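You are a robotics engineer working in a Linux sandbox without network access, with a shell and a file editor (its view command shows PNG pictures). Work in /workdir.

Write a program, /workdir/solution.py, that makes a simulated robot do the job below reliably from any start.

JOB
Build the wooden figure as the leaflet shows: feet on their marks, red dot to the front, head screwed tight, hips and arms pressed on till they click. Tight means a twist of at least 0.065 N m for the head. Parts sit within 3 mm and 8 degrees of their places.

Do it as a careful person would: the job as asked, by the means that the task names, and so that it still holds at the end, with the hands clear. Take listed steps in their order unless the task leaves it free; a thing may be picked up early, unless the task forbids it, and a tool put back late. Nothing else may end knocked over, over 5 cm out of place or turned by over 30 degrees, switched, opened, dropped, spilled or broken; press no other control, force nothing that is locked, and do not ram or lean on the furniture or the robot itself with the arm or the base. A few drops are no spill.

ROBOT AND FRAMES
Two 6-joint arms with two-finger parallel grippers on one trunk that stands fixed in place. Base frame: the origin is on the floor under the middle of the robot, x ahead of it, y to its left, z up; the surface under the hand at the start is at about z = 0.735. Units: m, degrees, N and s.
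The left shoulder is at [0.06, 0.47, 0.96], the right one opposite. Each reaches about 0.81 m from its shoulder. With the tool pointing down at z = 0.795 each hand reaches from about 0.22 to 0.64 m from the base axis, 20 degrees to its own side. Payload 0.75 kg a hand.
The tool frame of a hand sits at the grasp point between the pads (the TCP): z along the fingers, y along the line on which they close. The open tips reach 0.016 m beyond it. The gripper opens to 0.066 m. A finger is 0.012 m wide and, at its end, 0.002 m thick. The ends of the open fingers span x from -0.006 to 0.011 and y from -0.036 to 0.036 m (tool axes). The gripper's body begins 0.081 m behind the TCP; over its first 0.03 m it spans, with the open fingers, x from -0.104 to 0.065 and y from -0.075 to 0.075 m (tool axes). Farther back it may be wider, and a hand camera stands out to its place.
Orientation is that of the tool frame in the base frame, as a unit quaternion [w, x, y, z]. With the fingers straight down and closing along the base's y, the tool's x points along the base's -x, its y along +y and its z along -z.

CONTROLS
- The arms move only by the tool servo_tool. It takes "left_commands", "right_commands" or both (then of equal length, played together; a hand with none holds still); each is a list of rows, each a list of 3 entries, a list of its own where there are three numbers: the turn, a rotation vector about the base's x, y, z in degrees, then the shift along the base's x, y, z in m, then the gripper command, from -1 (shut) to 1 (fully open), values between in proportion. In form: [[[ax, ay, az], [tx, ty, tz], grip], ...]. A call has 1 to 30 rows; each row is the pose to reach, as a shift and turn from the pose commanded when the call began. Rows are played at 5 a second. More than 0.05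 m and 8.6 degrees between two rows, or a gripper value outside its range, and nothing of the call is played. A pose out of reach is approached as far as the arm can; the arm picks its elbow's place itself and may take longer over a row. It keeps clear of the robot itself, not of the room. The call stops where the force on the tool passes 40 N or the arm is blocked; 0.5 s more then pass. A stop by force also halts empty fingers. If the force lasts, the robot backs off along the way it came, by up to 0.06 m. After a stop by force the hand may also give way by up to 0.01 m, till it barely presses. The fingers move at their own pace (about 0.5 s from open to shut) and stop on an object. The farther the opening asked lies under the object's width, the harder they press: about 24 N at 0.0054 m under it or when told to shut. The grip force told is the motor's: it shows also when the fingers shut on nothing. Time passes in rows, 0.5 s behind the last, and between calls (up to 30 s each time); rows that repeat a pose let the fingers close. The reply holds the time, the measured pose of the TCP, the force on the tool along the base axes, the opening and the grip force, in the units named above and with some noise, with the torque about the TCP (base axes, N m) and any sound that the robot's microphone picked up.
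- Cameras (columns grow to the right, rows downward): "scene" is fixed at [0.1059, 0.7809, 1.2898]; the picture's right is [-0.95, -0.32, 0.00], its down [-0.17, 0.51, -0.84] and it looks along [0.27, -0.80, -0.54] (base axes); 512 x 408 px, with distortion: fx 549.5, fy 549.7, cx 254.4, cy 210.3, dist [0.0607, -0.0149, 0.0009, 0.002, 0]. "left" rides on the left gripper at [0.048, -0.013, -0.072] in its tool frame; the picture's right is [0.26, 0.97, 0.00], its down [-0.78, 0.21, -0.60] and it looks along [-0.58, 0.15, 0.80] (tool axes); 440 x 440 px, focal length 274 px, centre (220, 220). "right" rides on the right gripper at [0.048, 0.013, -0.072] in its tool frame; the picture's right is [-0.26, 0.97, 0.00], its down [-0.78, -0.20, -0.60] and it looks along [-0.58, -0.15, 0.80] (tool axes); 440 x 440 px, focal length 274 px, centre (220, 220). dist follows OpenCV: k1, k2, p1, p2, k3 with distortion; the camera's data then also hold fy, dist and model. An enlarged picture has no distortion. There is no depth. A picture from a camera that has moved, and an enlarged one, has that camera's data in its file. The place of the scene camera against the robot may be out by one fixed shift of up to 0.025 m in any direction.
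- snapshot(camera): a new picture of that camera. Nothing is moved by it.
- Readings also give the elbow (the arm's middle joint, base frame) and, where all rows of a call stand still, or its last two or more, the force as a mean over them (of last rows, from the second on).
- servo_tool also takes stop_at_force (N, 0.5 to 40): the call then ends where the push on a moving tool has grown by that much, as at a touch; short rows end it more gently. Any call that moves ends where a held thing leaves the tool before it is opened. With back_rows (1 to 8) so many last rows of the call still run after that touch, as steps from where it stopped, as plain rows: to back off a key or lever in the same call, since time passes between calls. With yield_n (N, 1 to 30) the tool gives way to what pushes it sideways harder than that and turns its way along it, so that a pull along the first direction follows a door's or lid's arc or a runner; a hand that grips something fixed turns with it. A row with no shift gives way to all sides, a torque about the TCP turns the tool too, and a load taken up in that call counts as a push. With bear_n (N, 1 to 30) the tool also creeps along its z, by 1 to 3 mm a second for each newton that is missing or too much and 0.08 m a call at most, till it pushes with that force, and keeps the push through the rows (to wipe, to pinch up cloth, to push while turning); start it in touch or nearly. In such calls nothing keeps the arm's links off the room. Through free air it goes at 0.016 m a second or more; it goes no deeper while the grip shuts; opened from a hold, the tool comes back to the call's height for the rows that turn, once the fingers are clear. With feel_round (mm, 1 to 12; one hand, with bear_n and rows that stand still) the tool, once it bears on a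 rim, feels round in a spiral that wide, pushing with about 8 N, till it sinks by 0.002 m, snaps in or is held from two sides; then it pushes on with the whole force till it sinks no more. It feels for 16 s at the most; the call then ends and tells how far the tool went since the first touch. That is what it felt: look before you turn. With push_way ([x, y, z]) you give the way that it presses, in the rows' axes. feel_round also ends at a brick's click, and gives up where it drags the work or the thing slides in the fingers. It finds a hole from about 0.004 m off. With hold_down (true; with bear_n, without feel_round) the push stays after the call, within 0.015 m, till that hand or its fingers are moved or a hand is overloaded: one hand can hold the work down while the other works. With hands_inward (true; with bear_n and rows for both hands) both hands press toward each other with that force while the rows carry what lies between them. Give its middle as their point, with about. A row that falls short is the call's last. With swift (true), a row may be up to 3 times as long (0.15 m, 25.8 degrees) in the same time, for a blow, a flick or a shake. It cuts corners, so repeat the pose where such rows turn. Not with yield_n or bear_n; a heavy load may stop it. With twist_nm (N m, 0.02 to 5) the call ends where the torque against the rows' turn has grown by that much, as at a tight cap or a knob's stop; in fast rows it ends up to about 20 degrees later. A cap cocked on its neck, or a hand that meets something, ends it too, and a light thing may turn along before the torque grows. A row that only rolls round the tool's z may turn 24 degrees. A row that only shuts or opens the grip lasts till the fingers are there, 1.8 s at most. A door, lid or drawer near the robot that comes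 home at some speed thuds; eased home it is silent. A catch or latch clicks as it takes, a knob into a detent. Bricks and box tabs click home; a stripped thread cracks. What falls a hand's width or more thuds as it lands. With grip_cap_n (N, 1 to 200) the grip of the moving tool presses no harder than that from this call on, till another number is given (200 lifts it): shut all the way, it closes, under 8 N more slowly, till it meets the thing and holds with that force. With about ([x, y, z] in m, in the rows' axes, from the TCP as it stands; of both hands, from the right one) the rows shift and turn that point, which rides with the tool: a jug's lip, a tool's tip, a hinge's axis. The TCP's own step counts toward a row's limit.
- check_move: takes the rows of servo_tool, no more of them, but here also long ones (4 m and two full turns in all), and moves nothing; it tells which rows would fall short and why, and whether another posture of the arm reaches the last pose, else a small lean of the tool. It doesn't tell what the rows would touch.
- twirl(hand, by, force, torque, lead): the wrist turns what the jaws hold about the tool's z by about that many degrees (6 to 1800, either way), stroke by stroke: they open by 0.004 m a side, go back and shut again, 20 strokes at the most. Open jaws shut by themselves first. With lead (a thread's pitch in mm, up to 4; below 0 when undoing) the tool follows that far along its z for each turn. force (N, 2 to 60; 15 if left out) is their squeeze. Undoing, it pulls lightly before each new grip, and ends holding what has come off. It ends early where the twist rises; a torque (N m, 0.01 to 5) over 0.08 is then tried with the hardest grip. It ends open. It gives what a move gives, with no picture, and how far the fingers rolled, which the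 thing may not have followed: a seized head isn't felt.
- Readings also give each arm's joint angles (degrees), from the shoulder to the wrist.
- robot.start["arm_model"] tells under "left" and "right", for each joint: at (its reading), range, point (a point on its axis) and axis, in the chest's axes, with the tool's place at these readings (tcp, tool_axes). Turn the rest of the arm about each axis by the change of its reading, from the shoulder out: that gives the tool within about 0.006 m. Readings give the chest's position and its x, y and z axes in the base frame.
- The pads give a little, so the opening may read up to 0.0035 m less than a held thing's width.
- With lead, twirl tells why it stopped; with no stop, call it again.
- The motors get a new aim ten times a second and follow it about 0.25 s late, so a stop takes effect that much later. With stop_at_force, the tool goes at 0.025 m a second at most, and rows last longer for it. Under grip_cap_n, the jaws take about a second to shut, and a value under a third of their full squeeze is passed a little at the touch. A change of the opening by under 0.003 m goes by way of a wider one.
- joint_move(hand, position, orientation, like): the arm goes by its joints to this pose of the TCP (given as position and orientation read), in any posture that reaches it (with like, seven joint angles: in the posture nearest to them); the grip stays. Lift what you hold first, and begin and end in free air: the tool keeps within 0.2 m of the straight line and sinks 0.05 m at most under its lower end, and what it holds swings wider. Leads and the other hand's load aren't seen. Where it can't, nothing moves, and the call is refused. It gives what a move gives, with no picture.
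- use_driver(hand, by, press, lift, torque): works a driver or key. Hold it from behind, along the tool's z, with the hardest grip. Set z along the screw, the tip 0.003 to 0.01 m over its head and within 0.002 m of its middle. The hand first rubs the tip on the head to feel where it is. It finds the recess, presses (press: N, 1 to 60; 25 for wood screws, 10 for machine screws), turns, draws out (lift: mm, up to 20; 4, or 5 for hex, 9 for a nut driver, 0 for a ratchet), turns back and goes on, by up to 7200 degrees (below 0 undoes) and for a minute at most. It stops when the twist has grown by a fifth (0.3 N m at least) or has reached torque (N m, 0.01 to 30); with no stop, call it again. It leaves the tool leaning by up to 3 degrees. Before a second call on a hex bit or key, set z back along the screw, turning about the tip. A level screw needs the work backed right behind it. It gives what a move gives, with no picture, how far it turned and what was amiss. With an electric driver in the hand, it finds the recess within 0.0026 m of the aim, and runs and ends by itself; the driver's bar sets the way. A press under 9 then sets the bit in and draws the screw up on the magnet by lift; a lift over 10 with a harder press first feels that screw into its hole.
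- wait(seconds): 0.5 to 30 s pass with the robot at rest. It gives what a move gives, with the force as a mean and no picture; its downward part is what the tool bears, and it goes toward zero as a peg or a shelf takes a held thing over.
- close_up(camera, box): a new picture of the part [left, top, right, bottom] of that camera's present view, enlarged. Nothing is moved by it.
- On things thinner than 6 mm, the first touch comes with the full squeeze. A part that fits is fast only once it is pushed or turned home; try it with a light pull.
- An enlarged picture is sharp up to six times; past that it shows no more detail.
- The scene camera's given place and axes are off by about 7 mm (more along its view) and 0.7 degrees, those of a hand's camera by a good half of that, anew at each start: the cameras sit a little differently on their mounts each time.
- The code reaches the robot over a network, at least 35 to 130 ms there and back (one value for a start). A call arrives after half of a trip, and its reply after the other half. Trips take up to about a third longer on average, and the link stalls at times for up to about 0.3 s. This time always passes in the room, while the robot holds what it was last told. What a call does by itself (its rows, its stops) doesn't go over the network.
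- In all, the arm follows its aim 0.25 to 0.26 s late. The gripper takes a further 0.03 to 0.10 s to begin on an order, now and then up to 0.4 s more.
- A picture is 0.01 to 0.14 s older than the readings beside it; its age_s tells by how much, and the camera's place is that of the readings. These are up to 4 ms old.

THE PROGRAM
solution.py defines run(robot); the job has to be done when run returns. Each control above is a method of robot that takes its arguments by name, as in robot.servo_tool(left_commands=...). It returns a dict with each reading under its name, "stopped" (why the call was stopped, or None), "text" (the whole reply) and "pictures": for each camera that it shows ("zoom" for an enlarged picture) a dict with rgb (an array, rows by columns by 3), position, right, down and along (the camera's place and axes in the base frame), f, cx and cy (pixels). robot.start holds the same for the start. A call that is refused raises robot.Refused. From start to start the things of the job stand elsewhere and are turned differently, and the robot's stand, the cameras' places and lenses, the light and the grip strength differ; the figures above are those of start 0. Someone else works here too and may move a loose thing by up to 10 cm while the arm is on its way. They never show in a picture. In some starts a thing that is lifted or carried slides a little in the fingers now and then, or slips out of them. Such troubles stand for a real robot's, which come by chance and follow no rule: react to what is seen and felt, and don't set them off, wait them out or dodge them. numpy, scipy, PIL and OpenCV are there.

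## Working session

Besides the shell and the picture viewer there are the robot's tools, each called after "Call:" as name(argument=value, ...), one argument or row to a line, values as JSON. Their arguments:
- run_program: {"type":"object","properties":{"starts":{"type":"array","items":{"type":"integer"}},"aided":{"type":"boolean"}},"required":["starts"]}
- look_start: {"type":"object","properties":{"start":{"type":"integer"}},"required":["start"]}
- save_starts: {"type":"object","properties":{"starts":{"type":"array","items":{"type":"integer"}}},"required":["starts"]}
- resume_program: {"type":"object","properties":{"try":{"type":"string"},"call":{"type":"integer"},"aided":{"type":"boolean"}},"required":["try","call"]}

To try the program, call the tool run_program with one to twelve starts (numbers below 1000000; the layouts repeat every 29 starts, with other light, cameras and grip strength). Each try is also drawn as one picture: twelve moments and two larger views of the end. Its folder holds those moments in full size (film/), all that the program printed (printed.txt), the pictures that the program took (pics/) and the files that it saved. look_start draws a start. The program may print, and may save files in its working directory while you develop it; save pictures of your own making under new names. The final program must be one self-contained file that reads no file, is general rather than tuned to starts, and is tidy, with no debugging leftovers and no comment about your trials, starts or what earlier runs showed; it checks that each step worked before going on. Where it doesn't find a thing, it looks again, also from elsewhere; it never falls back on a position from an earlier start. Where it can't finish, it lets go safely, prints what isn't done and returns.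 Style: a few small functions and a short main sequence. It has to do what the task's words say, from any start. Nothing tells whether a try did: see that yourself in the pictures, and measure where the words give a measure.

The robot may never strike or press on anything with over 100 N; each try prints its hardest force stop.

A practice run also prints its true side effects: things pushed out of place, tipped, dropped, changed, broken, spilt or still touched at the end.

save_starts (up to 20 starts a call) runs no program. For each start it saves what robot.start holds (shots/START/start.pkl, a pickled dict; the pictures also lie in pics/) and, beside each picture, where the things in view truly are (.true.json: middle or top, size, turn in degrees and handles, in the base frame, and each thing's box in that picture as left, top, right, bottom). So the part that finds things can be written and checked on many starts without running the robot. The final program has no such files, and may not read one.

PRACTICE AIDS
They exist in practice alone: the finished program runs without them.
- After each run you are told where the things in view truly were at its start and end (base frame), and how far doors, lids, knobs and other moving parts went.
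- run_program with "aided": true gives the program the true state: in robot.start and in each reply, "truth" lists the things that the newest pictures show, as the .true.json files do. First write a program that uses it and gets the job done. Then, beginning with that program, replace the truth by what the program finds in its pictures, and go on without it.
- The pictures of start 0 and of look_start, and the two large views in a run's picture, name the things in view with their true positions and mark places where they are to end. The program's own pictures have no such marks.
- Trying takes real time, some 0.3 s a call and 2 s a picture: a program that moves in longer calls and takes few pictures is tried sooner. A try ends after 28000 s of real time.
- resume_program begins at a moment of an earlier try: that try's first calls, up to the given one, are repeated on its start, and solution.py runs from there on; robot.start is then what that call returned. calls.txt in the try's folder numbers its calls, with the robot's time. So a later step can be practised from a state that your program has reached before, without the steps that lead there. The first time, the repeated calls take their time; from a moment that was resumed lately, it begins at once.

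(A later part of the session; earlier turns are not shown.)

```bash
cd /workdir && cat tmp/lg.py; cat tmp/mv.sh; for s in 129 100 54 44; do echo == $s; grep -n -i "trouble\|base\b" runs/030_start$s/log.txt | cut -c1-220 | head -30; done
```

```text
import sys,re
d,a,b=sys.argv[1],int(sys.argv[2]),int(sys.argv[3]);pat=sys.argv[4] if len(sys.argv)>4 else '.';w=int(sys.argv[5]) if len(sys.argv)>5 else 200
for l in open(f'/workdir/runs/{d}/log.txt'):
    m=re.match(r'\[(\d+) (\d+)s cpu\d+\] (.*)',l)
    if not m: continue
    if a<=int(m[1])<=b and re.search(pat,m[3]): print(m[1],re.sub(r'\s+',' ',m[3].replace("'build', ",'').replace('the commanded pose is now the measured one',''))[:w])
#!/bin/bash
awk -v a=$2 -v b=$3 '$1>=a&&$1<=b{printf "%s %s rows%s st%s %s q[%s %s %s %s %s %s] F[%s %s %s] M[%s %s %s] p[%s %s %s]\n",$1,$2,$3,$4,$5,$6,$7,$8,$9,$10,$11,$12,$13,$14,$15,$16,$17,$18,$19,$20}' /workdir/runs/$1/moves.txt
== 129
18:[196 242s cpu82] best_of base left score 1.54 at [0.55 0.07 0.81] lean 60->60 goal [0.38 0.08 0.76]
19:[200 253s cpu83] refind base 0.62 [ 0.06 -0.08 -0.1   0.4   2.05 -0.11]
20:[203 255s cpu83] refind base 0.66 [-0.02  0.   -0.22 -0.49  0.62  0.  ]
21:[206 259s cpu83] grasp base width 29.4/29.6 hold err [ 0.15  0.25 -0.15  0.52  0.   -0.55] skew 0
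25:[212 278s cpu87] TROUBLE the left hand was stopped: stopped in row 25 (left hand): the held thing left the tool; the commanded pose is now the measured one ['move_over', 'set_down', 'travel', 'play', 'play'] TRUE base
28:[216 284s cpu87] find_base left [ 20.32 -37.1  161.07  20.28 -36.89 -58.11]
29:[219 291s cpu88] find_base left [ 0.02  0.06 -0.32  0.86 -1.2  -0.3 ]
30:[222 294s cpu88] find_base left [ 0.15 -0.22 -0.13  1.43 -1.43 -0.07]
31:[225 299s cpu88] find_base left [ 0.11  0.06 -0.19  0.17 -0.52 -0.77]
32:[229 307s cpu88] find_base right [-0.05 -0.1  -0.15  0.73 -0.89 -0.41]
33:[232 311s cpu89] find_base right [-0.32  0.21 -0.22  0.49 -0.57  0.49]
48:[414 570s cpu132] best_of base right score 2.06 at [0.44 0.04 0.81] lean 60->60 goal [0.37 0.07 0.76]
49:[419 584s cpu132] refind base 0.82 [-0.07 -0.1   0.01  0.03 -0.09 -0.13]
50:[422 587s cpu132] refind base 0.84 [-0.05 -0.1   0.04  0.36  0.19 -0.01]
51:[428 593s cpu132] grasp base width 29.4/29.6 hold err [ 0.15  0.21  0.2  -0.71  0.   -0.  ] skew 0
53:[439 612s cpu132] refind base 0.25 [-0.05  0.27 -0.01 -8.04 -2.45 -0.41]
54:[439 612s cpu132] TROUBLE the base does not rest as it was put down ['keep_trying', 'build', 'build', 'shift_base', 'move_over'] TRUE base[0.369, 0.07] y-163.0 
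56:[442 619s cpu133] find_base left [  0.13   0.16 -87.34   1.71  -0.44   0.7 ]
57:[444 624s cpu133] find_base left [-0.   -0.11 -0.21  0.66 -0.19 -0.57]
58:[447 627s cpu133] find_base left [ 0.22  0.27 -0.26 -0.41 -0.65  0.36]
59:[450 632s cpu133] find_base left [ 0.39 -0.15 -0.21  0.61  0.27  0.06]
60:[453 635s cpu134] find_base left [ 0.16  0.11 -0.28 -0.38  0.4  -0.38]
61:[458 645s cpu134] find_base right [-0.12 -0.12 -0.21  0.73 -0.13 -0.08]
73:[603 862s cpu160] best_of base left score 3.56 at [0.37 0.07 0.81] lean 20->20 goal [0.37 0.07 0.76]
74:[608 880s cpu161] refind base 0.82 [ 0.22 -0.04  0.05  0.8  -0.33 -0.59]
75:[611 883s cpu161] refind base 0.77 [ 0.07  0.03  0.04 -0.06 -0.04  0.11]
76:[616 888s cpu161] grasp base width 29.6/29.6 hold err [ 0.05 -0.13  0.2  -0.04  0.   -0.18] skew 0
78:[629 906s cpu161] refind base 0.88 [ 0.    0.08  0.3  -0.89 -0.22 -0.61]
93:[715 1068s cpu183] find_base right [-0.37 -0.01 -0.15 -0.2  -0.89  2.44]
107:[751 1107s cpu185] check OK shin miss [-0.48  0.05  1.38 -0.31 -0.02 -0.17] TRUE base[0.369, 0.071] y-89.0 shi(12,9,28 y-1 t0)
== 100
18:[190 236s cpu78] best_of base left score 1.63 at [0.54 0.07 0.81] lean 50->50 goal [0.38 0.08 0.76]
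19:[194 245s cpu78] refind base 0.76 [-0.    0.06  0.25  0.66  0.25  0.1 ]
20:[197 247s cpu78] refind base 0.71 [ 0.03 -0.   -0.1  -0.36  0.18  0.04]
21:[199 250s cpu78] grasp base width 29.6/29.6 hold err [-0.09  0.03 -0.2   0.45  0.    0.69] skew 0
26:[222 298s cpu80] refind base 0.42 [ 0.06  0.01 -0.18  1.   -7.47 -0.  ]
27:[222 298s cpu80] TROUBLE the base does not rest as it was put down ['keep_trying', 'build', 'build', 'shift_base', 'move_over'] TRUE base[0.367, 0.088] y-46.0 
29:[226 303s cpu80] find_base left NOT FOUND
30:[227 303s cpu80] find_base right [ -0.29   0.32  44.4  -15.58  20.66   1.6 ]
31:[230 311s cpu81] find_base left [ 0.1  -0.11  0.45  1.63  0.93 -0.11]
32:[233 315s cpu81] find_base left [ 0.03  0.    0.33  1.19  0.58 -0.04]
33:[236 319s cpu81] find_base left [0.18 0.13 0.03 1.62 0.83 1.  ]
34:[239 324s cpu81] find_base left [0.15 0.13 0.1  1.83 1.28 0.05]
35:[243 331s cpu81] find_base right [-0.48  0.14  0.11  0.98  0.84 -0.09]
42:[299 412s cpu90] best_of base left score 3.19 at [0.37 0.09 0.81] lean 20->20 goal [0.37 0.09 0.76]
43:[304 429s cpu91] refind base 0.91 [-0.15 -0.11  0.03  0.55 -0.09 -0.55]
44:[307 431s cpu91] refind base 0.93 [ 0.06  0.09  0.04 -0.12  0.24 -0.33]
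45:[312 437s cpu91] grasp base width 29.6/29.6 hold err [-0.02  0.13  0.23 -0.6   0.    0.01] skew 0
47:[322 449s cpu91] refind base 0.9 [-0.01  0.02 -0.22 -0.45 -0.13 -0.44]
54:[337 471s cpu95] find_base right [-0.53  0.14 -0.26 -1.45 -1.86  1.46]
68:[372 507s cpu97] check OK shin miss [-0.49  0.56  3.09  0.13  0.19 -0.27] TRUE base[0.365, 0.093] y-87.0 shi(12,8,28 y2 t0)
74:[393 533s cpu100] find_base right NOT FOUND
88:[429 578s cpu103] check OK shin miss [-0.4  -0.17 -0.77 -0.3  -0.44  0.27] TRUE base[0.363, 0.094] y-89.0 shi(13,9,28 y2 t0) shi(-13,8,28 y0 t0)
91:[431 578s cpu104] check OK shin miss [-0.21  0.04  3.99  0.42  0.38 -0.24] TRUE base[0.363, 0.094] y-89.0 shi(13,9,28 y2 t0) shi(-13,8,28 y0 t0)
97:[448 611s cpu108] find_base right [-0.14  0.09 -0.62 -0.94 -1.39  2.02]
108:[474 637s cpu109] check OK thigh miss [ 0.1   0.36 -0.   -0.18  0.3  -0.41] TRUE base[0.363, 0.094] y-89.0 shi(13,9,28 y2 t0) thi(14,-0,84 y-112 t0) shi(-13,8,28 y0 t0)
114:[486 656s cpu111] find_base right [-0.17 -0.07  0.11 -0.92  0.34  0.5 ]
125:[514 684s cpu112] check OK thigh miss [ 0.01 -0.1  -0.    0.38  0.36 -0.7 ] TRUE base[0.363, 0.094] y-89.0 shi(13,9,28 y2 t0) thi(14,-0,84 y-112 t0) shi(-13,8,28 y0 t0) thi(-12,0,84 y-18 t0)
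131:[530 706s cpu113] find_base left [-0.2  -0.15 -0.66  0.33 -0.9   1.13]
142:[557 732s cpu114] check OK hips miss [ 0.1  -0.02  0.09  0.23 -0.58 -0.3 ] TRUE base[0.363, 0.094] y-89.0 shi(13,9,28 y2 t0) thi(14,-0,84 y-112 t0) shi(-13,8,28 y0 t0) thi(-13,-1,84 y-18 t0) hip(0,0,164 y-178 t0)
148:[575 759s cpu116] find_base right [-0.28  0.01 -0.51 -0.8  -2.01  2.53]
== 54
7:[174 220s cpu56] best_of base right score 3.49 at [0.36 0.03 0.81] lean 50->50 goal [0.34 0.05 0.76]
8:[178 233s cpu56] refind base 0.83 [-0.24  0.04  0.14  0.14  0.33 -0.04]
9:[180 234s cpu56] refind base 0.88 [-0.14  0.17 -0.25 -0.54  0.26  0.08]
10:[185 240s cpu56] grasp base width 29.6/29.6 hold err [ 0.16  0.04  0.45 -0.37  0.   -0.12] skew 0
12:[196 259s cpu57] refind base 0.34 [ -0.02   0.4   -0.08 -11.68  -1.71  -0.04]
13:[196 259s cpu57] TROUBLE the base does not rest as it was put down ['keep_trying', 'build', 'build', 'shift_base', 'move_over'] TRUE base[0.338, 0.049] y-165.0 
15:[199 266s cpu57] find_base left [ -0.04   0.13 -89.38   0.31  -0.2   -0.22]
16:[201 271s cpu58] find_base left [ 0.03  0.23 -0.04 -0.59 -0.65  0.27]
17:[204 273s cpu58] find_base left [-0.    0.21 -0.18  0.3  -0.4  -0.3 ]
18:[207 279s cpu58] find_base left [-0.04  0.03  0.09  0.11 -0.74 -0.18]
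19:[210 284s cpu58] find_base left [ 0.03 -0.02 -0.09 -0.02 -0.71  0.14]
20:[215 294s cpu59] find_base right [ 0.13 -0.07  0.12  0.12 -0.3   0.12]
27:[262 369s cpu69] best_of base left score 4.47 at [0.33 0.05 0.81] lean 20->20 goal [0.33 0.05 0.76]
28:[266 384s cpu69] refind base 0.9 [ 0.1   0.07  0.04 -0.38 -0.18 -0.33]
29:[268 386s cpu69] refind base 0.86 [-0.01  0.11  0.05 -0.23  0.12  0.01]
30:[273 392s cpu69] grasp base width 29.6/29.6 hold err [-0.01 -0.22 -0.1  -0.87  0.   -0.19] skew 0
32:[283 407s cpu69] refind base 0.88 [-0.04  0.15 -0.23 -0.42  0.13  0.02]
39:[297 429s cpu74] find_base right [-0.12  0.2   0.16  0.17 -0.53  0.41]
52:[327 462s cpu76] check OK shin miss [-0.8   0.57  1.25 -0.42 -0.33 -0.2 ] TRUE base[0.341, 0.048] y-91.0 shi(12,8,28 y1 t0)
58:[344 491s cpu78] find_base right [-0.13  0.22  0.19 -0.6  -0.85 -0.95]
71:[376 529s cpu81] check OK shin miss [ 0.24  0.22  0.66 -0.02  0.73 -0.13] TRUE base[0.342, 0.044] y-89.0 shi(13,9,28 y1 t0) shi(-13,9,28 y0 t0)
74:[378 529s cpu82] check OK shin miss [-0.35  0.04  3.13 -0.13 -0.08 -0.23] TRUE base[0.342, 0.044] y-89.0 shi(13,9,28 y1 t0) shi(-13,9,28 y0 t0)
80:[390 555s cpu86] find_base right [-0.07  0.2  -0.05 -0.58 -0.87 -0.04]
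91:[415 583s cpu88] check OK thigh miss [ 0.06  0.48  0.    0.27  0.27 -0.26] TRUE base[0.342, 0.045] y-88.0 shi(12,9,28 y1 t0) shi(-13,9,28 y-1 t0) thi(13,-0,84 y121 t0)
97:[430 606s cpu90] find_base right [-0.07  0.05 -0.7  -0.62 -1.33  0.19]
108:[457 636s cpu92] check OK thigh miss [ 0.32  0.09 -0.   -0.79  0.28  0.07] TRUE base[0.342, 0.045] y-88.0 shi(12,9,28 y1 t0) thi(-14,0,84 y2 t1) shi(-14,8,28 y0 t1) thi(13,1,84 y121 t0)
114:[475 665s cpu93] find_base left [ 0.04  0.06 -0.17 -0.13  0.84 -0.23]
125:[502 693s cpu95] check OK hips miss [ 0.47  0.04 -0.39 -0.47 -0.42 -0.03] TRUE base[0.342, 0.044] y-89.0 shi(13,9,28 y2 t0) thi(-13,0,84 y3 t0) shi(-13,8,28 y1 t0) thi(14,-0,84 y122 t0) hip(-0,0,164 y-179 t0)
131:[519 722s cpu96] find_base right [-0.15  0.19 -0.29 -1.37 -2.07 -0.29]
143:[545 748s cpu98] check OK waist miss [-0.01 -0.17  0.    0.37 -0.13  0.2 ] TRUE base[0.342, 0.044] y-89.0 shi(13,9,28 y2 t0) thi(-13,0,84 y3 t0) shi(-13,8,28 y1 t0) thi(14,-0,84 y122 t0) wai(1,-0,147 y85 t0) hip(-0,0
== 44
6:[161 150s cpu98] best_of base right score 0.69 at [ 0.44 -0.02  0.81] lean 60->60 goal [0.38 0.1  0.76]
7:[166 190s cpu98] refind base 0.86 [-0.01 -0.28  0.37  0.78  2.75 -0.02]
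8:[168 191s cpu98] refind base 0.9 [ 0.   -0.18  0.28 -0.    0.42 -0.  ]
9:[172 196s cpu98] grasp base width 29.5/29.6 hold err [-0.11 -0.1  -0.11 -0.02  0.   -0.19] skew 0
11:[184 217s cpu100] refind base 0.21 [-0.01  0.01 -0.09 -0.39 -2.11 -0.04]
12:[184 217s cpu100] TROUBLE the base does not rest as it was put down ['keep_trying', 'build', 'build', 'shift_base', 'move_over'] TRUE base[0.322, 0.066] y67.0 
14:[189 225s cpu100] find_base left [  0.65  -0.39 123.05 -23.38 -80.73  -0.27]
15:[191 229s cpu100] find_base left [-0.15  0.36  0.05  1.22 -1.72  0.64]
16:[194 233s cpu101] find_base left [ 0.88  0.09 -0.16  1.   -0.18  0.93]
17:[197 237s cpu101] find_base left [-0.01  0.63  0.13  2.08 -1.18  0.68]
18:[202 246s cpu101] find_base right [-0.84 -0.22 -0.64  1.6  -1.14  0.66]
19:[205 250s cpu101] find_base right [-0.61  0.77 -1.47  2.25 -1.03 -0.06]
29:[282 341s cpu115] best_of base left score 1.93 at [0.36 0.02 0.81] lean 20->20 goal [0.38 0.1  0.76]
30:[287 363s cpu115] refind base 0.8 [ 0.    0.29 -0.11  0.46  0.19  0.15]
31:[289 364s cpu115] refind base 0.83 [0.02 0.15 0.02 0.09 0.05 0.19]
32:[292 368s cpu115] grasp base width 29.5/29.6 hold err [ 0.09 -0.36 -0.05 -0.1   0.   -0.41] skew 0
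34:[303 386s cpu115] refind base 0.77 [ 0.07 -0.03  0.39  0.27  0.29  0.23]
41:[317 405s cpu117] find_base right [-1.43  0.19 -1.47 -1.3  -3.77 -1.48]
54:[347 438s cpu119] check OK shin miss [-0.46  0.79  0.14 -0.9  -0.5  -0.61] TRUE base[0.372, 0.096] y-76.0 shi(13,8,28 y-1 t0)
60:[363 461s cpu120] find_base right [-1.36  0.04 -1.28  0.27 -3.91 -1.84]
73:[393 499s cpu124] check OK shin miss [-0.12 -0.05  3.14  0.03 -0.46 -0.17] TRUE base[0.372, 0.096] y-76.0 shi(-13,8,28 y2 t0) shi(13,8,28 y-1 t0)
76:[395 499s cpu125] check OK shin miss [-0.61 -0.25 -1.42 -0.17 -0.24 -0.27] TRUE base[0.372, 0.096] y-76.0 shi(-13,8,28 y2 t0) shi(13,8,28 y-1 t0)
82:[408 524s cpu127] find_base right [-1.17  0.12 -0.87 -0.18 -3.86 -2.59]
93:[436 551s cpu128] check OK thigh miss [-0.04  0.01  0.    0.58  0.28 -0.43] TRUE base[0.372, 0.096] y-76.0 shi(-13,8,28 y2 t0) thi(13,-0,84 y-50 t0) shi(12,8,28 y0 t0)
99:[452 572s cpu129] find_base left [ 0.2   0.21  0.7  -0.98  0.82 -1.48]
110:[478 599s cpu131] check OK thigh miss [ 0.01 -0.2   0.   -0.74 -0.48 -0.37] TRUE base[0.372, 0.096] y-76.0 shi(-13,8,28 y2 t0) thi(13,-0,84 y-50 t0) shi(12,8,28 y0 t0) thi(-14,-1,84 y-105 t0)
116:[493 621s cpu132] find_base right [-0.95  0.01 -0.02 -0.92 -5.   -3.62]
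127:[521 650s cpu133] check OK hips miss [ 0.12  0.44  0.56 -0.31 -0.2  -0.13] TRUE base[0.373, 0.096] y-76.0 shi(-13,9,28 y2 t0) thi(14,1,84 y-50 t0) shi(13,9,28 y0 t0) thi(-13,0,84 y-105 t0) hip(-0,0,164 y1 t0)
133:[521 650s cpu135] TROUBLE there is no way to bring the waist to the figure ['keep_trying', 'build', 'build', 'carry_out', 'fetch'] TRUE base[0.373, 0.096] y-76.0 shi(-13,9,28 y2 t0) thi(14,1,84 y-50 t0) shi(13,9,28 y
135:[527 663s cpu135] find_base left NOT FOUND
```

```bash
cd /workdir && cat dev/common.py | head -150; sed -n 1,3p runs/030_start54/moves.txt; awk '$1>=183&&$1<=197' runs/030_start54/moves.txt
```

```text
# ======== DEV ========
import pickle,time,traceback,os,sys
np.set_printoptions(precision=2,suppress=True,linewidth=200)
MM=np.array([57.2958]*3+[1000]*3)
class D: n=0;calls=0;rig=None;truth={};log=None;tag='';views=[];save_fits=True
def dbg(*a):
    if D.log is None: D.log=open('log.txt','a',buffering=1)
    print(f"[{D.calls} {D.rig.readings.get('time_s',0) if D.rig else 0:.0f}s cpu{time.process_time():.0f}]",*a,file=D.log)
_call=Rig.call
def call(self,control,**k):
    D.rig=self;r=_call(self,control,**k);D.calls+=1
    for t in r.get('truth') or []: D.truth[(t['name'],)+((tuple(np.round(t['centre'],2)),) if t['name'] in('thigh','shin with foot') else ())]=t
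    extra=[l for l in r['text'].split('\n') if l and not l.startswith(('stops so far','time_s','left_','right_','chest ','left joints allow','right joints allow','truth')) ]
    if control in('snapshot','close_up'): extra=[l for l in extra if 'click' in l or 'sound' in l or 'thud' in l]
    if extra or r['stopped']: dbg('   ',control,{a:b for a,b in k.items() if 'commands' not in a},r['stopped'],' | '.join(extra)[:600])
    if control=='servo_tool':
        if not hasattr(D,'moves'): D.moves=open('moves.txt','a',buffering=1)
        for h in self.hands:
            if h.side+'_commands' in k: print(D.calls,h.side,len(k[h.side+'_commands']),int(bool(r['stopped'])),h.held.name.replace(' ','_') if h.held else '-',*np.round(deg(h.q),2),*h.read('contact_force'),*h.read('moment'),*h.read('position'),file=D.moves)
    return r
Rig.call=call
def overlay(view,bodies):
    im=view.rgb.copy()
    for r in visible_edges(view,bodies,6):
        u=view.project(apply(bodies[int(r[0])][1],r[2:5]));cv2.circle(im,tuple(np.rint(u*8).astype(int)),7,[(0,255,0),(255,0,255),(255,0,0),(0,255,255),(255,0,0)][int(r[1])],-1,cv2.LINE_AA,3)
    return im[::-1,::-1].copy()
def shot(name,ims):
    os.makedirs('dbg',exist_ok=True);D.n+=1
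    cv2.imwrite(f'dbg/{D.calls:04d}_{D.n:03d}_{name}.jpg',np.hstack(ims)[...,::-1],[1,88])
def checkpoint(name,rig,world,**extra):
    st=dict(hands=[{k:v for k,v in h.__dict__.items() if k not in('rig','held','look')} for h in rig.hands],held=[world.loose.index(h.held) if h.held in world.loose else None for h in rig.hands],
            things=[{k:v for k,v in t.__dict__.items() if k!='shape'} for t in world.loose],ndone=len(world.done),done=[STEPS.index(s) for s in world.done],world={k:v for k,v in world.__dict__.items() if k not in('done','loose','handled')},handled=world.loose.index(world.handled) if world.handled in world.loose else None,
            readings={k:v for k,v in rig.readings.items() if k not in('pictures','arm_model') and 'times' not in k},calls=D.calls,clicks=rig.clicks,extra=extra)
    pickle.dump(st,open(f'ck_{D.calls:04d}_{name}.pkl','wb'));dbg('CHECKPOINT',name,D.calls)
def restore(robot,path):
    st=pickle.load(open(path,'rb'));robot.start.update({**st['readings'],**robot.start});rig=Rig(robot);world=World();D.calls=st['calls'];D.rig=rig;rig.clicks=st['clicks']
    things=[]
    for d in st['things']: t=Thing(d['name'],d['pose']);t.__dict__.update(d);things.append(t)
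    world.__dict__.update(st['world'])
    world.done=[STEPS[k] for k in st.get('done',range(st['ndone']))];world.loose=things;world.handled=None if st.get('handled') is None else things[st['handled']]
    for h,d,k in zip(rig.hands,st['hands'],st['held']): h.__dict__.update(d);h.held=None if k is None else things[k]
    return rig,world,st['extra']
def tr(name):
    t=[t for t in D.rig.readings.get('truth') or [] if t['name']==name]
    return t and (t[0]['centre'],t[0].get('yaw'),t[0].get('tilt'))
NAMES={'shin with foot':'shin','thigh':'thigh','waist ball':'waist','chest piece':'chest','neck':'neck','hips with spine':'hips','head':'head','hanging arm':'hanging arm','waving arm':'waving arm'}
def truth_world(world,truth):
    world.loose=[];fixed=[]
    for t in truth:
        n=NAMES.get(t['name']);c=t['centre'];R=spin(2,rad(t.get('yaw',0)+180))
        if n and n.endswith('arm'):
            mid=(11.9,-43.6) if n[0]=='h' else (-34.9,20.4)
            world.loose.append(Thing(n,shift(c[0],c[1],.7425)@R@spin(0,np.pi/2)@shift(-mid[0]/1e3,0,-mid[1]/1e3)))
        elif n:
            h={'shin':56,'thigh':56,'waist':14,'chest':42,'neck':11,'hips':103,'head':34}[n]/2000
            world.loose.append(Thing(n,shift(*c)@R@spin(0,rad(t['tilt']))@shift(0,-.009*(n=='shin'),-h)))
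        elif 'board' in t['name']:
            s=t['size'];fixed.append(apply(shift(c[0],c[1],TABLE)@R,Lump(box((-s[0]*500,s[0]*500),(-s[1]*500,s[1]*500),(0,12))).skin))
        elif t['name']=='leaflet':
            u,v=np.mgrid[-.21:.21:.008,-1:1:.02];fixed.append(apply(shift(c[0],c[1],TABLE)@R,np.c_[u.ravel(),v.ravel()*.0965,(1-abs(v.ravel()))*.265]))
        elif 'shirt' in t['name']:
            u,v=np.mgrid[-.12:.12:.008,-.11:.11:.008];fixed.append(np.c_[c[0]+u.ravel(),c[1]+v.ravel(),0*u.ravel()+.8])
    world.fixed=np.vstack(fixed)
def fdebug(): pass
def wrap_log(owner,name,fmt):
    f=getattr(owner,name) if owner else globals()[name]
    def g(*a,**k):
        r=f(*a,**k);s=fmt(r,*a,**k)
        if s: dbg(name,s)
        return r
    if owner: setattr(owner,name,g)
    else: globals()[name]=g
def on_figure():
    T=D.rig.readings.get('truth') or [];b=[t for t in T if t['name']=='figure base']
    if b: D.base=b[0]
    if not hasattr(D,'base'): return ''
    B=shift(*D.base['centre'][:2],DISC)@spin(2,rad(D.base['yaw']+180));o=[]
    for t in T:
        p=apply(inv(B),np.array(t['centre']))*1e3
        if t['name'] in NAMES and norm(p[:2])<(90 if p[2]>60 else 40): o.append(f"{t['name'][:3]}({p[0]:.0f},{p[1]:.0f},{p[2]:.0f} y{(t.get('yaw',0)-D.base['yaw']+180)%360-180:.0f} t{t.get('tilt')})")
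    return f"base{D.base['centre'][:2]} y{D.base['yaw']} "+' '.join(o)
def mlog(r,s,*a,**k):
    w,h=s.world,s.hand;things=[(s.thing.shape,h.tool@h.hold)]+w.bodies(w.base,w.slack)
    shot(s.thing.name.split()[0],[overlay(v,v.bodies(things)) for n,v in enumerate(s.views)])
    return f'{np.round(r,2)} miss {s.miss()*MM} hips {w.slack[:3]*57.3} chest {w.slack[6:9]*57.3}'
wrap_log(Fitting,'measure',mlog)
_lm=Fitting.look_at_marks
def lam(s):
    b=s.world.base;V=[];L=Hand.look;Hand.look=lambda *a:V.append(L(*a)) or V[-1]
    try: _lm(s)
    finally: Hand.look=L
    shot('marks',[overlay(v,v.bodies([(SHAPES['base'][:2],s.world.base)]+s.world.background()[1:])) for v in V]);dbg('marks',f'{deg(heading(b[:,0]))-180:.1f} -> {deg(heading(s.world.base[:,0]))-180:.1f}',tr('figure base'))
Fitting.look_at_marks=lam
wrap_log(None,'toe_turn',lambda r,*a:f'{deg(r):.0f}')
wrap_log(Fitting,'probe',lambda r,s,o:f'{o} {r} sight {deg(heading(apply(inv(placed(s.world.base,np.zeros(3))),s.shunned[-1]))):.0f}')
wrap_log(Fitting,'engage',lambda r,s:f'miss {s.miss()*MM}')
wrap_log(Fitting,'lower',lambda r,s,h:f'{h} miss {s.miss()*MM}')
wrap_log(Fitting,'check',lambda r,s,l:f'{"OK" if r else "OFF"} {s.step.name} miss {s.miss()*MM} TRUE {on_figure()}')
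wrap_log(Hand,'roll',lambda r,h,a,s,**k:k and f'{deg(a):.0f} q6 {deg(h.q[5]):.0f} z {h.tool[2,3]:.4f} M {h.read("moment")}')
wrap_log(None,'set_down',lambda r,w,h,g:f'at {g[:3,3]} miss')
wrap_log(None,'grasp',lambda r,w,p:f'{p.thing.name} width {p.hand.opening*1e3:.1f}/{p.width*1e3:.1f} hold err {gap(inv(p.held),p.hand.hold)*MM} skew {deg(norm(turn_of(p.held@inv(p.grasp)))):.0f}')
wrap_log(None,'best_of',lambda p,w,P:(f'{p.thing.name} {p.hand.side} score {p.score:.2f} at {p.thing.middle} lean {lean_of(p.thing.pose@p.grasp):.0f}->{lean_of(p.goal@p.grasp):.0f} goal {p.goal[:3,3]}'+(' HANDOVER' if p.then else '') if p else f'none of {len(P)}'))
def flog(r,w,h,e=None):
    return w.base is not None and (f'{h.side} '+(f'{gap(w.base,r[0])*MM}' if r else 'NOT FOUND'))
wrap_log(None,'find_base',flog)
_refind=refind
def refind(world,hand,thing,reaches):
    p=thing.pose.copy();look=hand.look;V=[];hand.look=lambda *a:V.append(look(*a)) or V[-1]
    try: r=_refind(world,hand,thing,reaches)
    finally: del hand.look
    shot('find',[overlay(V[0],V[0].bodies([(thing.shape,thing.pose)]+world.background([thing])))]);dbg('refind',thing.name,round(r,2),gap(p,thing.pose)*MM);return r
def pack(V): return [(None,{k:x for k,x in v.__dict__.items() if k in('rgb','f','centre','size','camera','cast')},[T for _,T in v.fingers]+[inv(v.camera)@T for _,T in v.other_hand]) for v in V]
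_map=map_table
def map_table(world,views): D.wide=views;return _map(world,views)
_adopt=adopt_parts
def adopt_parts(world,views,spots):
    before=[(t.name,t.pose) for t in world.loose];_adopt(world,views,spots);o=[]
    T=[t for t in D.truth.values() if t['name'] in NAMES]
    for g in world.loose:
        t=min(T,key=lambda t:norm(t['centre'][:2]-g.middle[:2])) if T else None;tl=deg(np.arccos(np.clip(g.pose[2,2],-1,1)))
        if t and (NAMES[t['name']]!=g.name or norm(t['centre'][:2]-g.middle[:2])>.02 or abs(tl-t['tilt'])>3): o.append(f"{g.name} {tl:.0f} vs {t['name']} {t['tilt']}")
    dbg('adopt spots',len(spots),'missing',missing_parts(world),'odd',o)
    if not before or o or missing_parts(world): pickle.dump((pack(D.wide+views),list(D.truth.values()),world.base,len(world.done)),open(f'survey_{D.calls:04d}.pkl','wb'))
_init=Trouble.__init__
def tinit(self,*a):
    _init(self,*a);dbg('TROUBLE',*a,[f.name for f in traceback.extract_stack()[:-1] if f.filename.endswith('solution.py') and f.name not in('g','run','<genexpr>')][-5:],'TRUE',on_figure())
    D.troubles.append(str(a[0])[:40])
Trouble.__init__=tinit
D.troubles=[]
class Cap(BaseException): pass
def staged(name,label):
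    f=globals()[name]
    def g(world,hands,*a):
        checkpoint(label(world),hands[0].rig,world);return f(world,hands,*a)
    globals()[name]=g
staged('carry_out',lambda w:f'step{len(w.done)}');staged('shift_base',lambda w:'shift');staged('survey',lambda w:'survey');staged('clear_hands',lambda w:'clear')
_build=build
def build(world,hands):
    stage,D.stage=getattr(D,'stage',None),None
    if D.rig and (D.rig.readings['time_s']-D.t0>getattr(D,'limit',1700) or D.troubles and D.troubles.count(D.troubles[-1])>=3): raise Cap
    try:
        if stage is None: return _build(world,hands)
        if stage=='clear': return _build(world,hands)
        if stage=='survey': survey(world,hands)
        if stage in('survey','shift') and not world.done: shift_base(world,hands)
        if stage in('survey','shift') and missing_parts(world): clear_hands(world,hands);survey(world,hands)
        while world.todo: carry_out(world,hands,world.todo[0])
    except Trouble: raise
    except Exception: dbg('EXC',traceback.format_exc());raise
_run=run
5 left 7 0 - -60.8 10.99 91.97 2.43 73.58 -26.62 4.5 -8.5 0.6 0.17 0.19 0.06 0.272 0.1073 0.9767
8 right 14 0 - 28.64 -20.14 106.97 -2.35 95.19 -49.26 4.4 1.9 3.7 -0.03 0.15 0.0 0.279 -0.3597 1.0793
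9 left 17 0 - -73.75 43.23 42.73 11.77 86.05 -127.44 -6.3 13.9 -4.0 -0.23 0.0 -0.09 0.2601 -0.0712 0.9654
183 right 2 0 - 48.62 37.0 94.57 83.02 28.53 -106.6 0.4 0.1 1.9 0.01 0.03 0.17 0.3698 0.0248 0.8396
184 right 2 0 - 48.43 36.99 94.75 82.92 28.55 -107.0 1.8 2.9 -0.2 -0.12 -0.12 -0.05 0.3706 0.023 0.8385
185 right 4 0 - 48.38 36.98 94.75 82.7 28.86 -107.06 0.5 2.6 0.2 -0.01 -0.24 -0.09 0.3699 0.0228 0.8386
186 right 5 0 base 48.39 34.89 94.61 75.81 29.34 -98.81 2.0 1.7 -11.8 -0.01 -0.07 -0.14 0.3682 0.0199 0.852
187 right 3 0 base 48.35 33.27 94.31 75.52 30.2 -99.11 2.0 1.8 -9.1 -0.12 -0.14 -0.03 0.3685 0.0232 0.8701
188 right 25 0 base 69.35 34.37 84.83 -45.24 48.46 75.88 -2.6 -5.6 -2.8 -0.03 0.14 -0.14 0.3514 0.0022 0.8712
189 right 5 0 base 74.53 40.86 82.54 -60.97 46.25 101.81 -1.8 -8.1 -3.2 -0.02 0.12 -0.06 0.3332 0.0442 0.8483
190 right 2 0 base 74.35 40.97 82.31 -61.52 46.46 101.99 -2.5 -8.8 -2.5 0.12 0.18 0.06 0.3362 0.0441 0.8497
191 right 3 0 base 73.74 42.23 81.97 -62.19 46.57 103.46 -1.0 -4.8 2.5 -0.04 0.11 -0.13 0.3426 0.0406 0.8404
192 right 2 0 base 73.78 42.33 82.21 -63.53 45.41 104.11 1.4 0.3 6.9 -0.09 0.02 -0.22 0.3422 0.0443 0.8399
193 right 6 0 base 73.89 42.54 82.17 -64.31 45.51 104.96 0.3 -8.7 14.0 -0.02 -0.13 0.03 0.3424 0.045 0.8395
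194 right 4 0 - 75.13 43.73 82.49 -63.63 44.96 105.04 0.1 -0.1 2.2 -0.11 -0.15 -0.03 0.3283 0.0479 0.8244
195 right 5 0 - 79.12 38.59 86.93 -61.61 48.08 105.77 1.3 7.7 -4.4 0.09 0.02 0.12 0.2913 0.0409 0.8481
197 right 25 0 - 29.49 -19.17 105.51 -1.82 92.51 -43.94 4.3 2.7 2.8 0.0 -0.17 0.0 0.2904 -0.347 1.0825
```

```bash
cd /workdir && cat src/b_shapes.py | sed -n 1,134p; ls runs/030_start54 | head -30; sed -n 185,200p runs/030_start54/calls.txt | cut -c1-300
```

```text
# ---------------------------------------------------------------- shapes, as convex lumps (sizes in mm)

# An outline of a material is not traced where it lies over one of the materials listed with it.
MATERIALS = {"wood": ["wood"], "brown": ["wood", "metal", "brown"], "metal": ["metal"],
             "black": ["black", "wood"], "mark": ["wood", "metal"]}


class Lump:
    def __init__(self, points, kind="wood", traced=True):
        self.points, self.kind, self.traced = np.reshape(points, (-1, 3)) / 1000, kind, traced

    @cached_property
    def planes(self):
        return ConvexHull(self.points).equations

    @cached_property
    def skin(self):
        """Points about 2.5 mm apart all over the surface."""
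        if self.kind == "mark":
            return self.points
        patches = []
        for corners in self.points[ConvexHull(self.points).simplices]:
            n = int(np.ptp(corners, axis=0).max() / 0.002) + 2
            a, b = np.triu_indices(n)
            patches.append(np.c_[a, b - a, n - 1 - b] @ corners / (n - 1))
        return thinned(np.vstack(patches), 0.0025)


def thinned(points, spacing):
    """One point from each cell of a grid."""
    cells = np.rint(points / spacing).astype(np.int64) @ [1, 1 << 20, 1 << 40]
    return points[np.unique(cells, return_index=True)[1]]


def skin_of(shape):
    return np.vstack([lump.skin for lump in shape])


def rings(rows, power=2.0, count=24):
    """Superellipses with the rows (z, radius) or (z, half width, half depth)."""
    a = np.arange(count) * 2 * np.pi / count
    c, s = (np.sign(v) * abs(v) ** (2 / power) for v in (np.cos(a), np.sin(a)))
    return np.vstack([np.c_[row[1] * c, row[-1] * s, np.full(count, row[0])] for row in rows])


def ball(radius):
    return rings([(radius * np.sin(a), radius * np.cos(a)) for a in rad(np.arange(-80, 81, 20))], count=16)


def box(x, y, z):
    return np.array(list(itertools.product(x, y, z)), float)


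def limb(points, x, z, angle):
    """Points laid from (x, z) along the direction that is turned by the angle from up towards x."""
    return apply(shift(x, 0, z) @ spin(1, rad(angle)), points)


def turned(*rows):
    return Lump(rings(rows))


def arm_shape(*joints_xz):
    """An arm about the middle of its shoulder ball, from the (x, z) of its top, elbow, wrist and tip."""
    profiles = [[(0, 6.5), (0.12, 6.9), (0.3, 6.9), (0.6, 6.1), (0.88, 5.3)],
                [(0.1, 5.4), (0.3, 6.0), (0.55, 5.4), (0.93, 4.0)],
                [(0.1, 2.9, 3.6), (0.3, 4.2, 5.2), (0.5, 4.6, 5.6), (0.75, 4.0, 4.9), (1, 2.0, 2.5)]]
    lumps = [Lump(ball(8.8))]
    for (a, b), profile in zip(itertools.pairwise(np.array(joints_xz)), profiles):
        rows = [(row[0] * norm(b - a), *row[1:]) for row in profile]
        lumps.append(Lump(limb(rings(rows, count=16), *a, deg(np.arctan2(*(b - a))))))
    return lumps + [Lump(ball(r) + [x, 0, z]) for (x, z), r in zip(joints_xz[1:3], (5.4, 3.8))]


def foot_mark(x):
    a = np.arange(32) * np.pi / 16 + np.pi / 32
    return Lump(np.c_[x + 9.1 * np.cos(a), 8.55 * np.sin(a) + np.where(a < np.pi, 19.2, -1.0), 0 * a], "mark")


def board_shape(x, y, pegs):
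    return [Lump(box((-x, x), (-y, y), (-12, 0)), "brown")] + [
        Lump(rings([(0, 2), (top, 2)], count=8) + [*place, 0], "metal") for *place, top in pegs]


def finger_shape(s):
    tip = np.array([(-1.3, 0, 16), (8.9, 0, 16), (8.4, 1.7, 16), (-1.5, 1, 16),
                    (-16.8, 4.3, -26), (18.1, 4.8, -26), (16.2, 21.1, -26), (-17.3, 19.5, -26)])
    root = np.vstack([tip[4:], box((-30, 33), (3, 30), (-60, -45))])
    return [Lump(tip * [1, s, 1], "black"), Lump(root * [1, s, 1], "black", False)]


FINGERS = [finger_shape(1), finger_shape(-1)]
GRIPPER_BODY = [Lump(box((-30, 30), (-78, 78), (-125, -77)), "black", False),
                Lump(box((-104, -30), (-25, 25), (-135, -93)), "black", False),
                Lump(box((38, 66), (-28, 28), (-95, -68)), "black", False)]
LEAFLET = Lump(np.vstack([box((-2, 195), (-212, 212), (0,)), box((94, 99), (-212, 212), (267,))]))
BOARDS = [board_shape(75, 70, [(-50, -35, 12), (0, -34, 10), (-30, 42, 18)]),
          board_shape(47.5, 70, box((-28, 28), (-25.5, 42.5), (21,)))]
SHAPES = {
    "base": [foot_mark(13), foot_mark(-13),
             Lump(rings([(-6.3, 62), (-3.2, 61.2), (-0.9, 58.9), (0, 55.7)], count=64), "brown"),
             Lump(rings([(-20.5, 62), (-6.3, 62)], count=64), "brown", False)]
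            + [Lump(rings([(0, 1.8), (119.5, 1.8), (123.5, 0.8)], count=12) + [x, 0, 0], "metal") for x in (13, -13)],
    "shin": [turned((16, 4.9), (22, 5.7), (30, 7.0), (38, 8.2), (44, 8.55), (48, 8.4), (52, 8.0), (56, 6.8)),
             Lump(ball(5.7) + [0, 0, 12.2]),
             Lump(np.vstack([rings([(0, r), (7.5, r)], 2.6, 16) + [0, y, 0] for y, r in ((-1.7, 6.3), (19.4, 6.8))]))],
    "thigh": [turned((9, 7.1), (20, 8.6), (30, 9.8), (36, 10.5), (40, 10.7), (45, 9.8)),
              turned((0, 5.1), (2, 6.4), (4, 7), (6, 7), (8, 6.3), (9.5, 5)),
              turned((45, 7.5), (47, 8.35), (49, 8.75), (51, 8.75), (53, 8.25), (56, 6.35))],
    "hips": [Lump(rings([(0, 22.3, 13.4), (3, 24.1, 14.8), (8, 25.1, 15.3), (14, 23.6, 14.2), (20, 21.2, 12.8),
                         (28, 16.3, 10)], 2.45, 32)),
             Lump(box((-2.45, 2.45), (-2.45, 2.45), (28, 83)), "metal"),
             Lump(rings([(83, 1.7), (102.3, 1.7), (103, 1.1)], count=12), "metal")],
    "waist": [turned((0, 9.9), (2, 11), (4.5, 11.8), (7, 12.05), (9.5, 11.8), (12, 11), (14, 9.9))],
    "chest": [Lump(rings([(0, 16, 9.6), (10, 18.9, 11.8), (20, 21.6, 13.3), (28, 24, 14.5), (34, 24.1, 14.7),
                          (37.8, 23.3, 13.9), (42, 17.5, 10.2)], 2.45, 32))]
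             + [Lump(box((20 * s, 39.1 * s), (-2.4, 2.4), (23.6, 26.4)), "metal") for s in (1, -1)]
             + [Lump(box((34.2 * s, 37.8 * s), (-1.8, 1.8), (26.4, 35.1)), "metal") for s in (1, -1)],
    "neck": [turned((0, 6.1), (2, 6.75), (5.5, 7), (9, 6.75), (11, 6.1))],
    "head": [turned((0, 6.7), (3, 8.7), (7, 10.5), (12, 11.95), (17, 12.8), (21, 12.9), (25, 12.1), (28, 10.8),
                    (31, 8.5), (33, 5.2), (34, 1.8))],
    "hanging arm": arm_shape((9.3, -5.4), (20.9, -41.8), (25.8, -74.8), (27, -96.1)),
    "waving arm": arm_shape((-8, 0.7), (-44.1, 3.6), (-64.5, 30.7), (-75.1, 48.8)),
}


def untraced(shape):
    """The same shape as mere background, which hides outlines or blends with them."""
    return [Lump(lump.points * 1000, lump.kind, False) for lump in shape if lump.kind != "mark"]


BACKGROUND = {name: untraced(shape) for name, shape in SHAPES.items()}
calls.txt
ck_0037_survey.pkl
ck_0174_shift.pkl
ck_0196_clear.pkl
ck_0216_survey.pkl
ck_0262_shift.pkl
ck_0283_step0.pkl
ck_0327_step1.pkl
ck_0378_step2.pkl
ck_0415_step3.pkl
ck_0457_step4.pkl
ck_0502_step5.pkl
ck_0545_step6.pkl
ck_0609_step7.pkl
ck_0650_step8.pkl
ck_0775_step9.pkl
ck_0827_step10.pkl
ck_0877_clear.pkl
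dbg
film
film.png
log.txt
moves.txt
pics
printed.txt
solution.py
survey_0152.pkl
185 240.0 s servo_tool
186 241.6 s servo_tool
187 242.8 s servo_tool
188 249.2 s servo_tool
189 250.8 s servo_tool
190 251.8 s servo_tool
191 252.9 s servo_tool
192 253.9 s servo_tool
193 255.8 s servo_tool
194 257.3 s servo_tool
195 258.9 s servo_tool
196 259.0 s close_up
197 264.9 s servo_tool
198 266.1 s servo_tool
199 266.2 s close_up
200 271.0 s servo_tool
```

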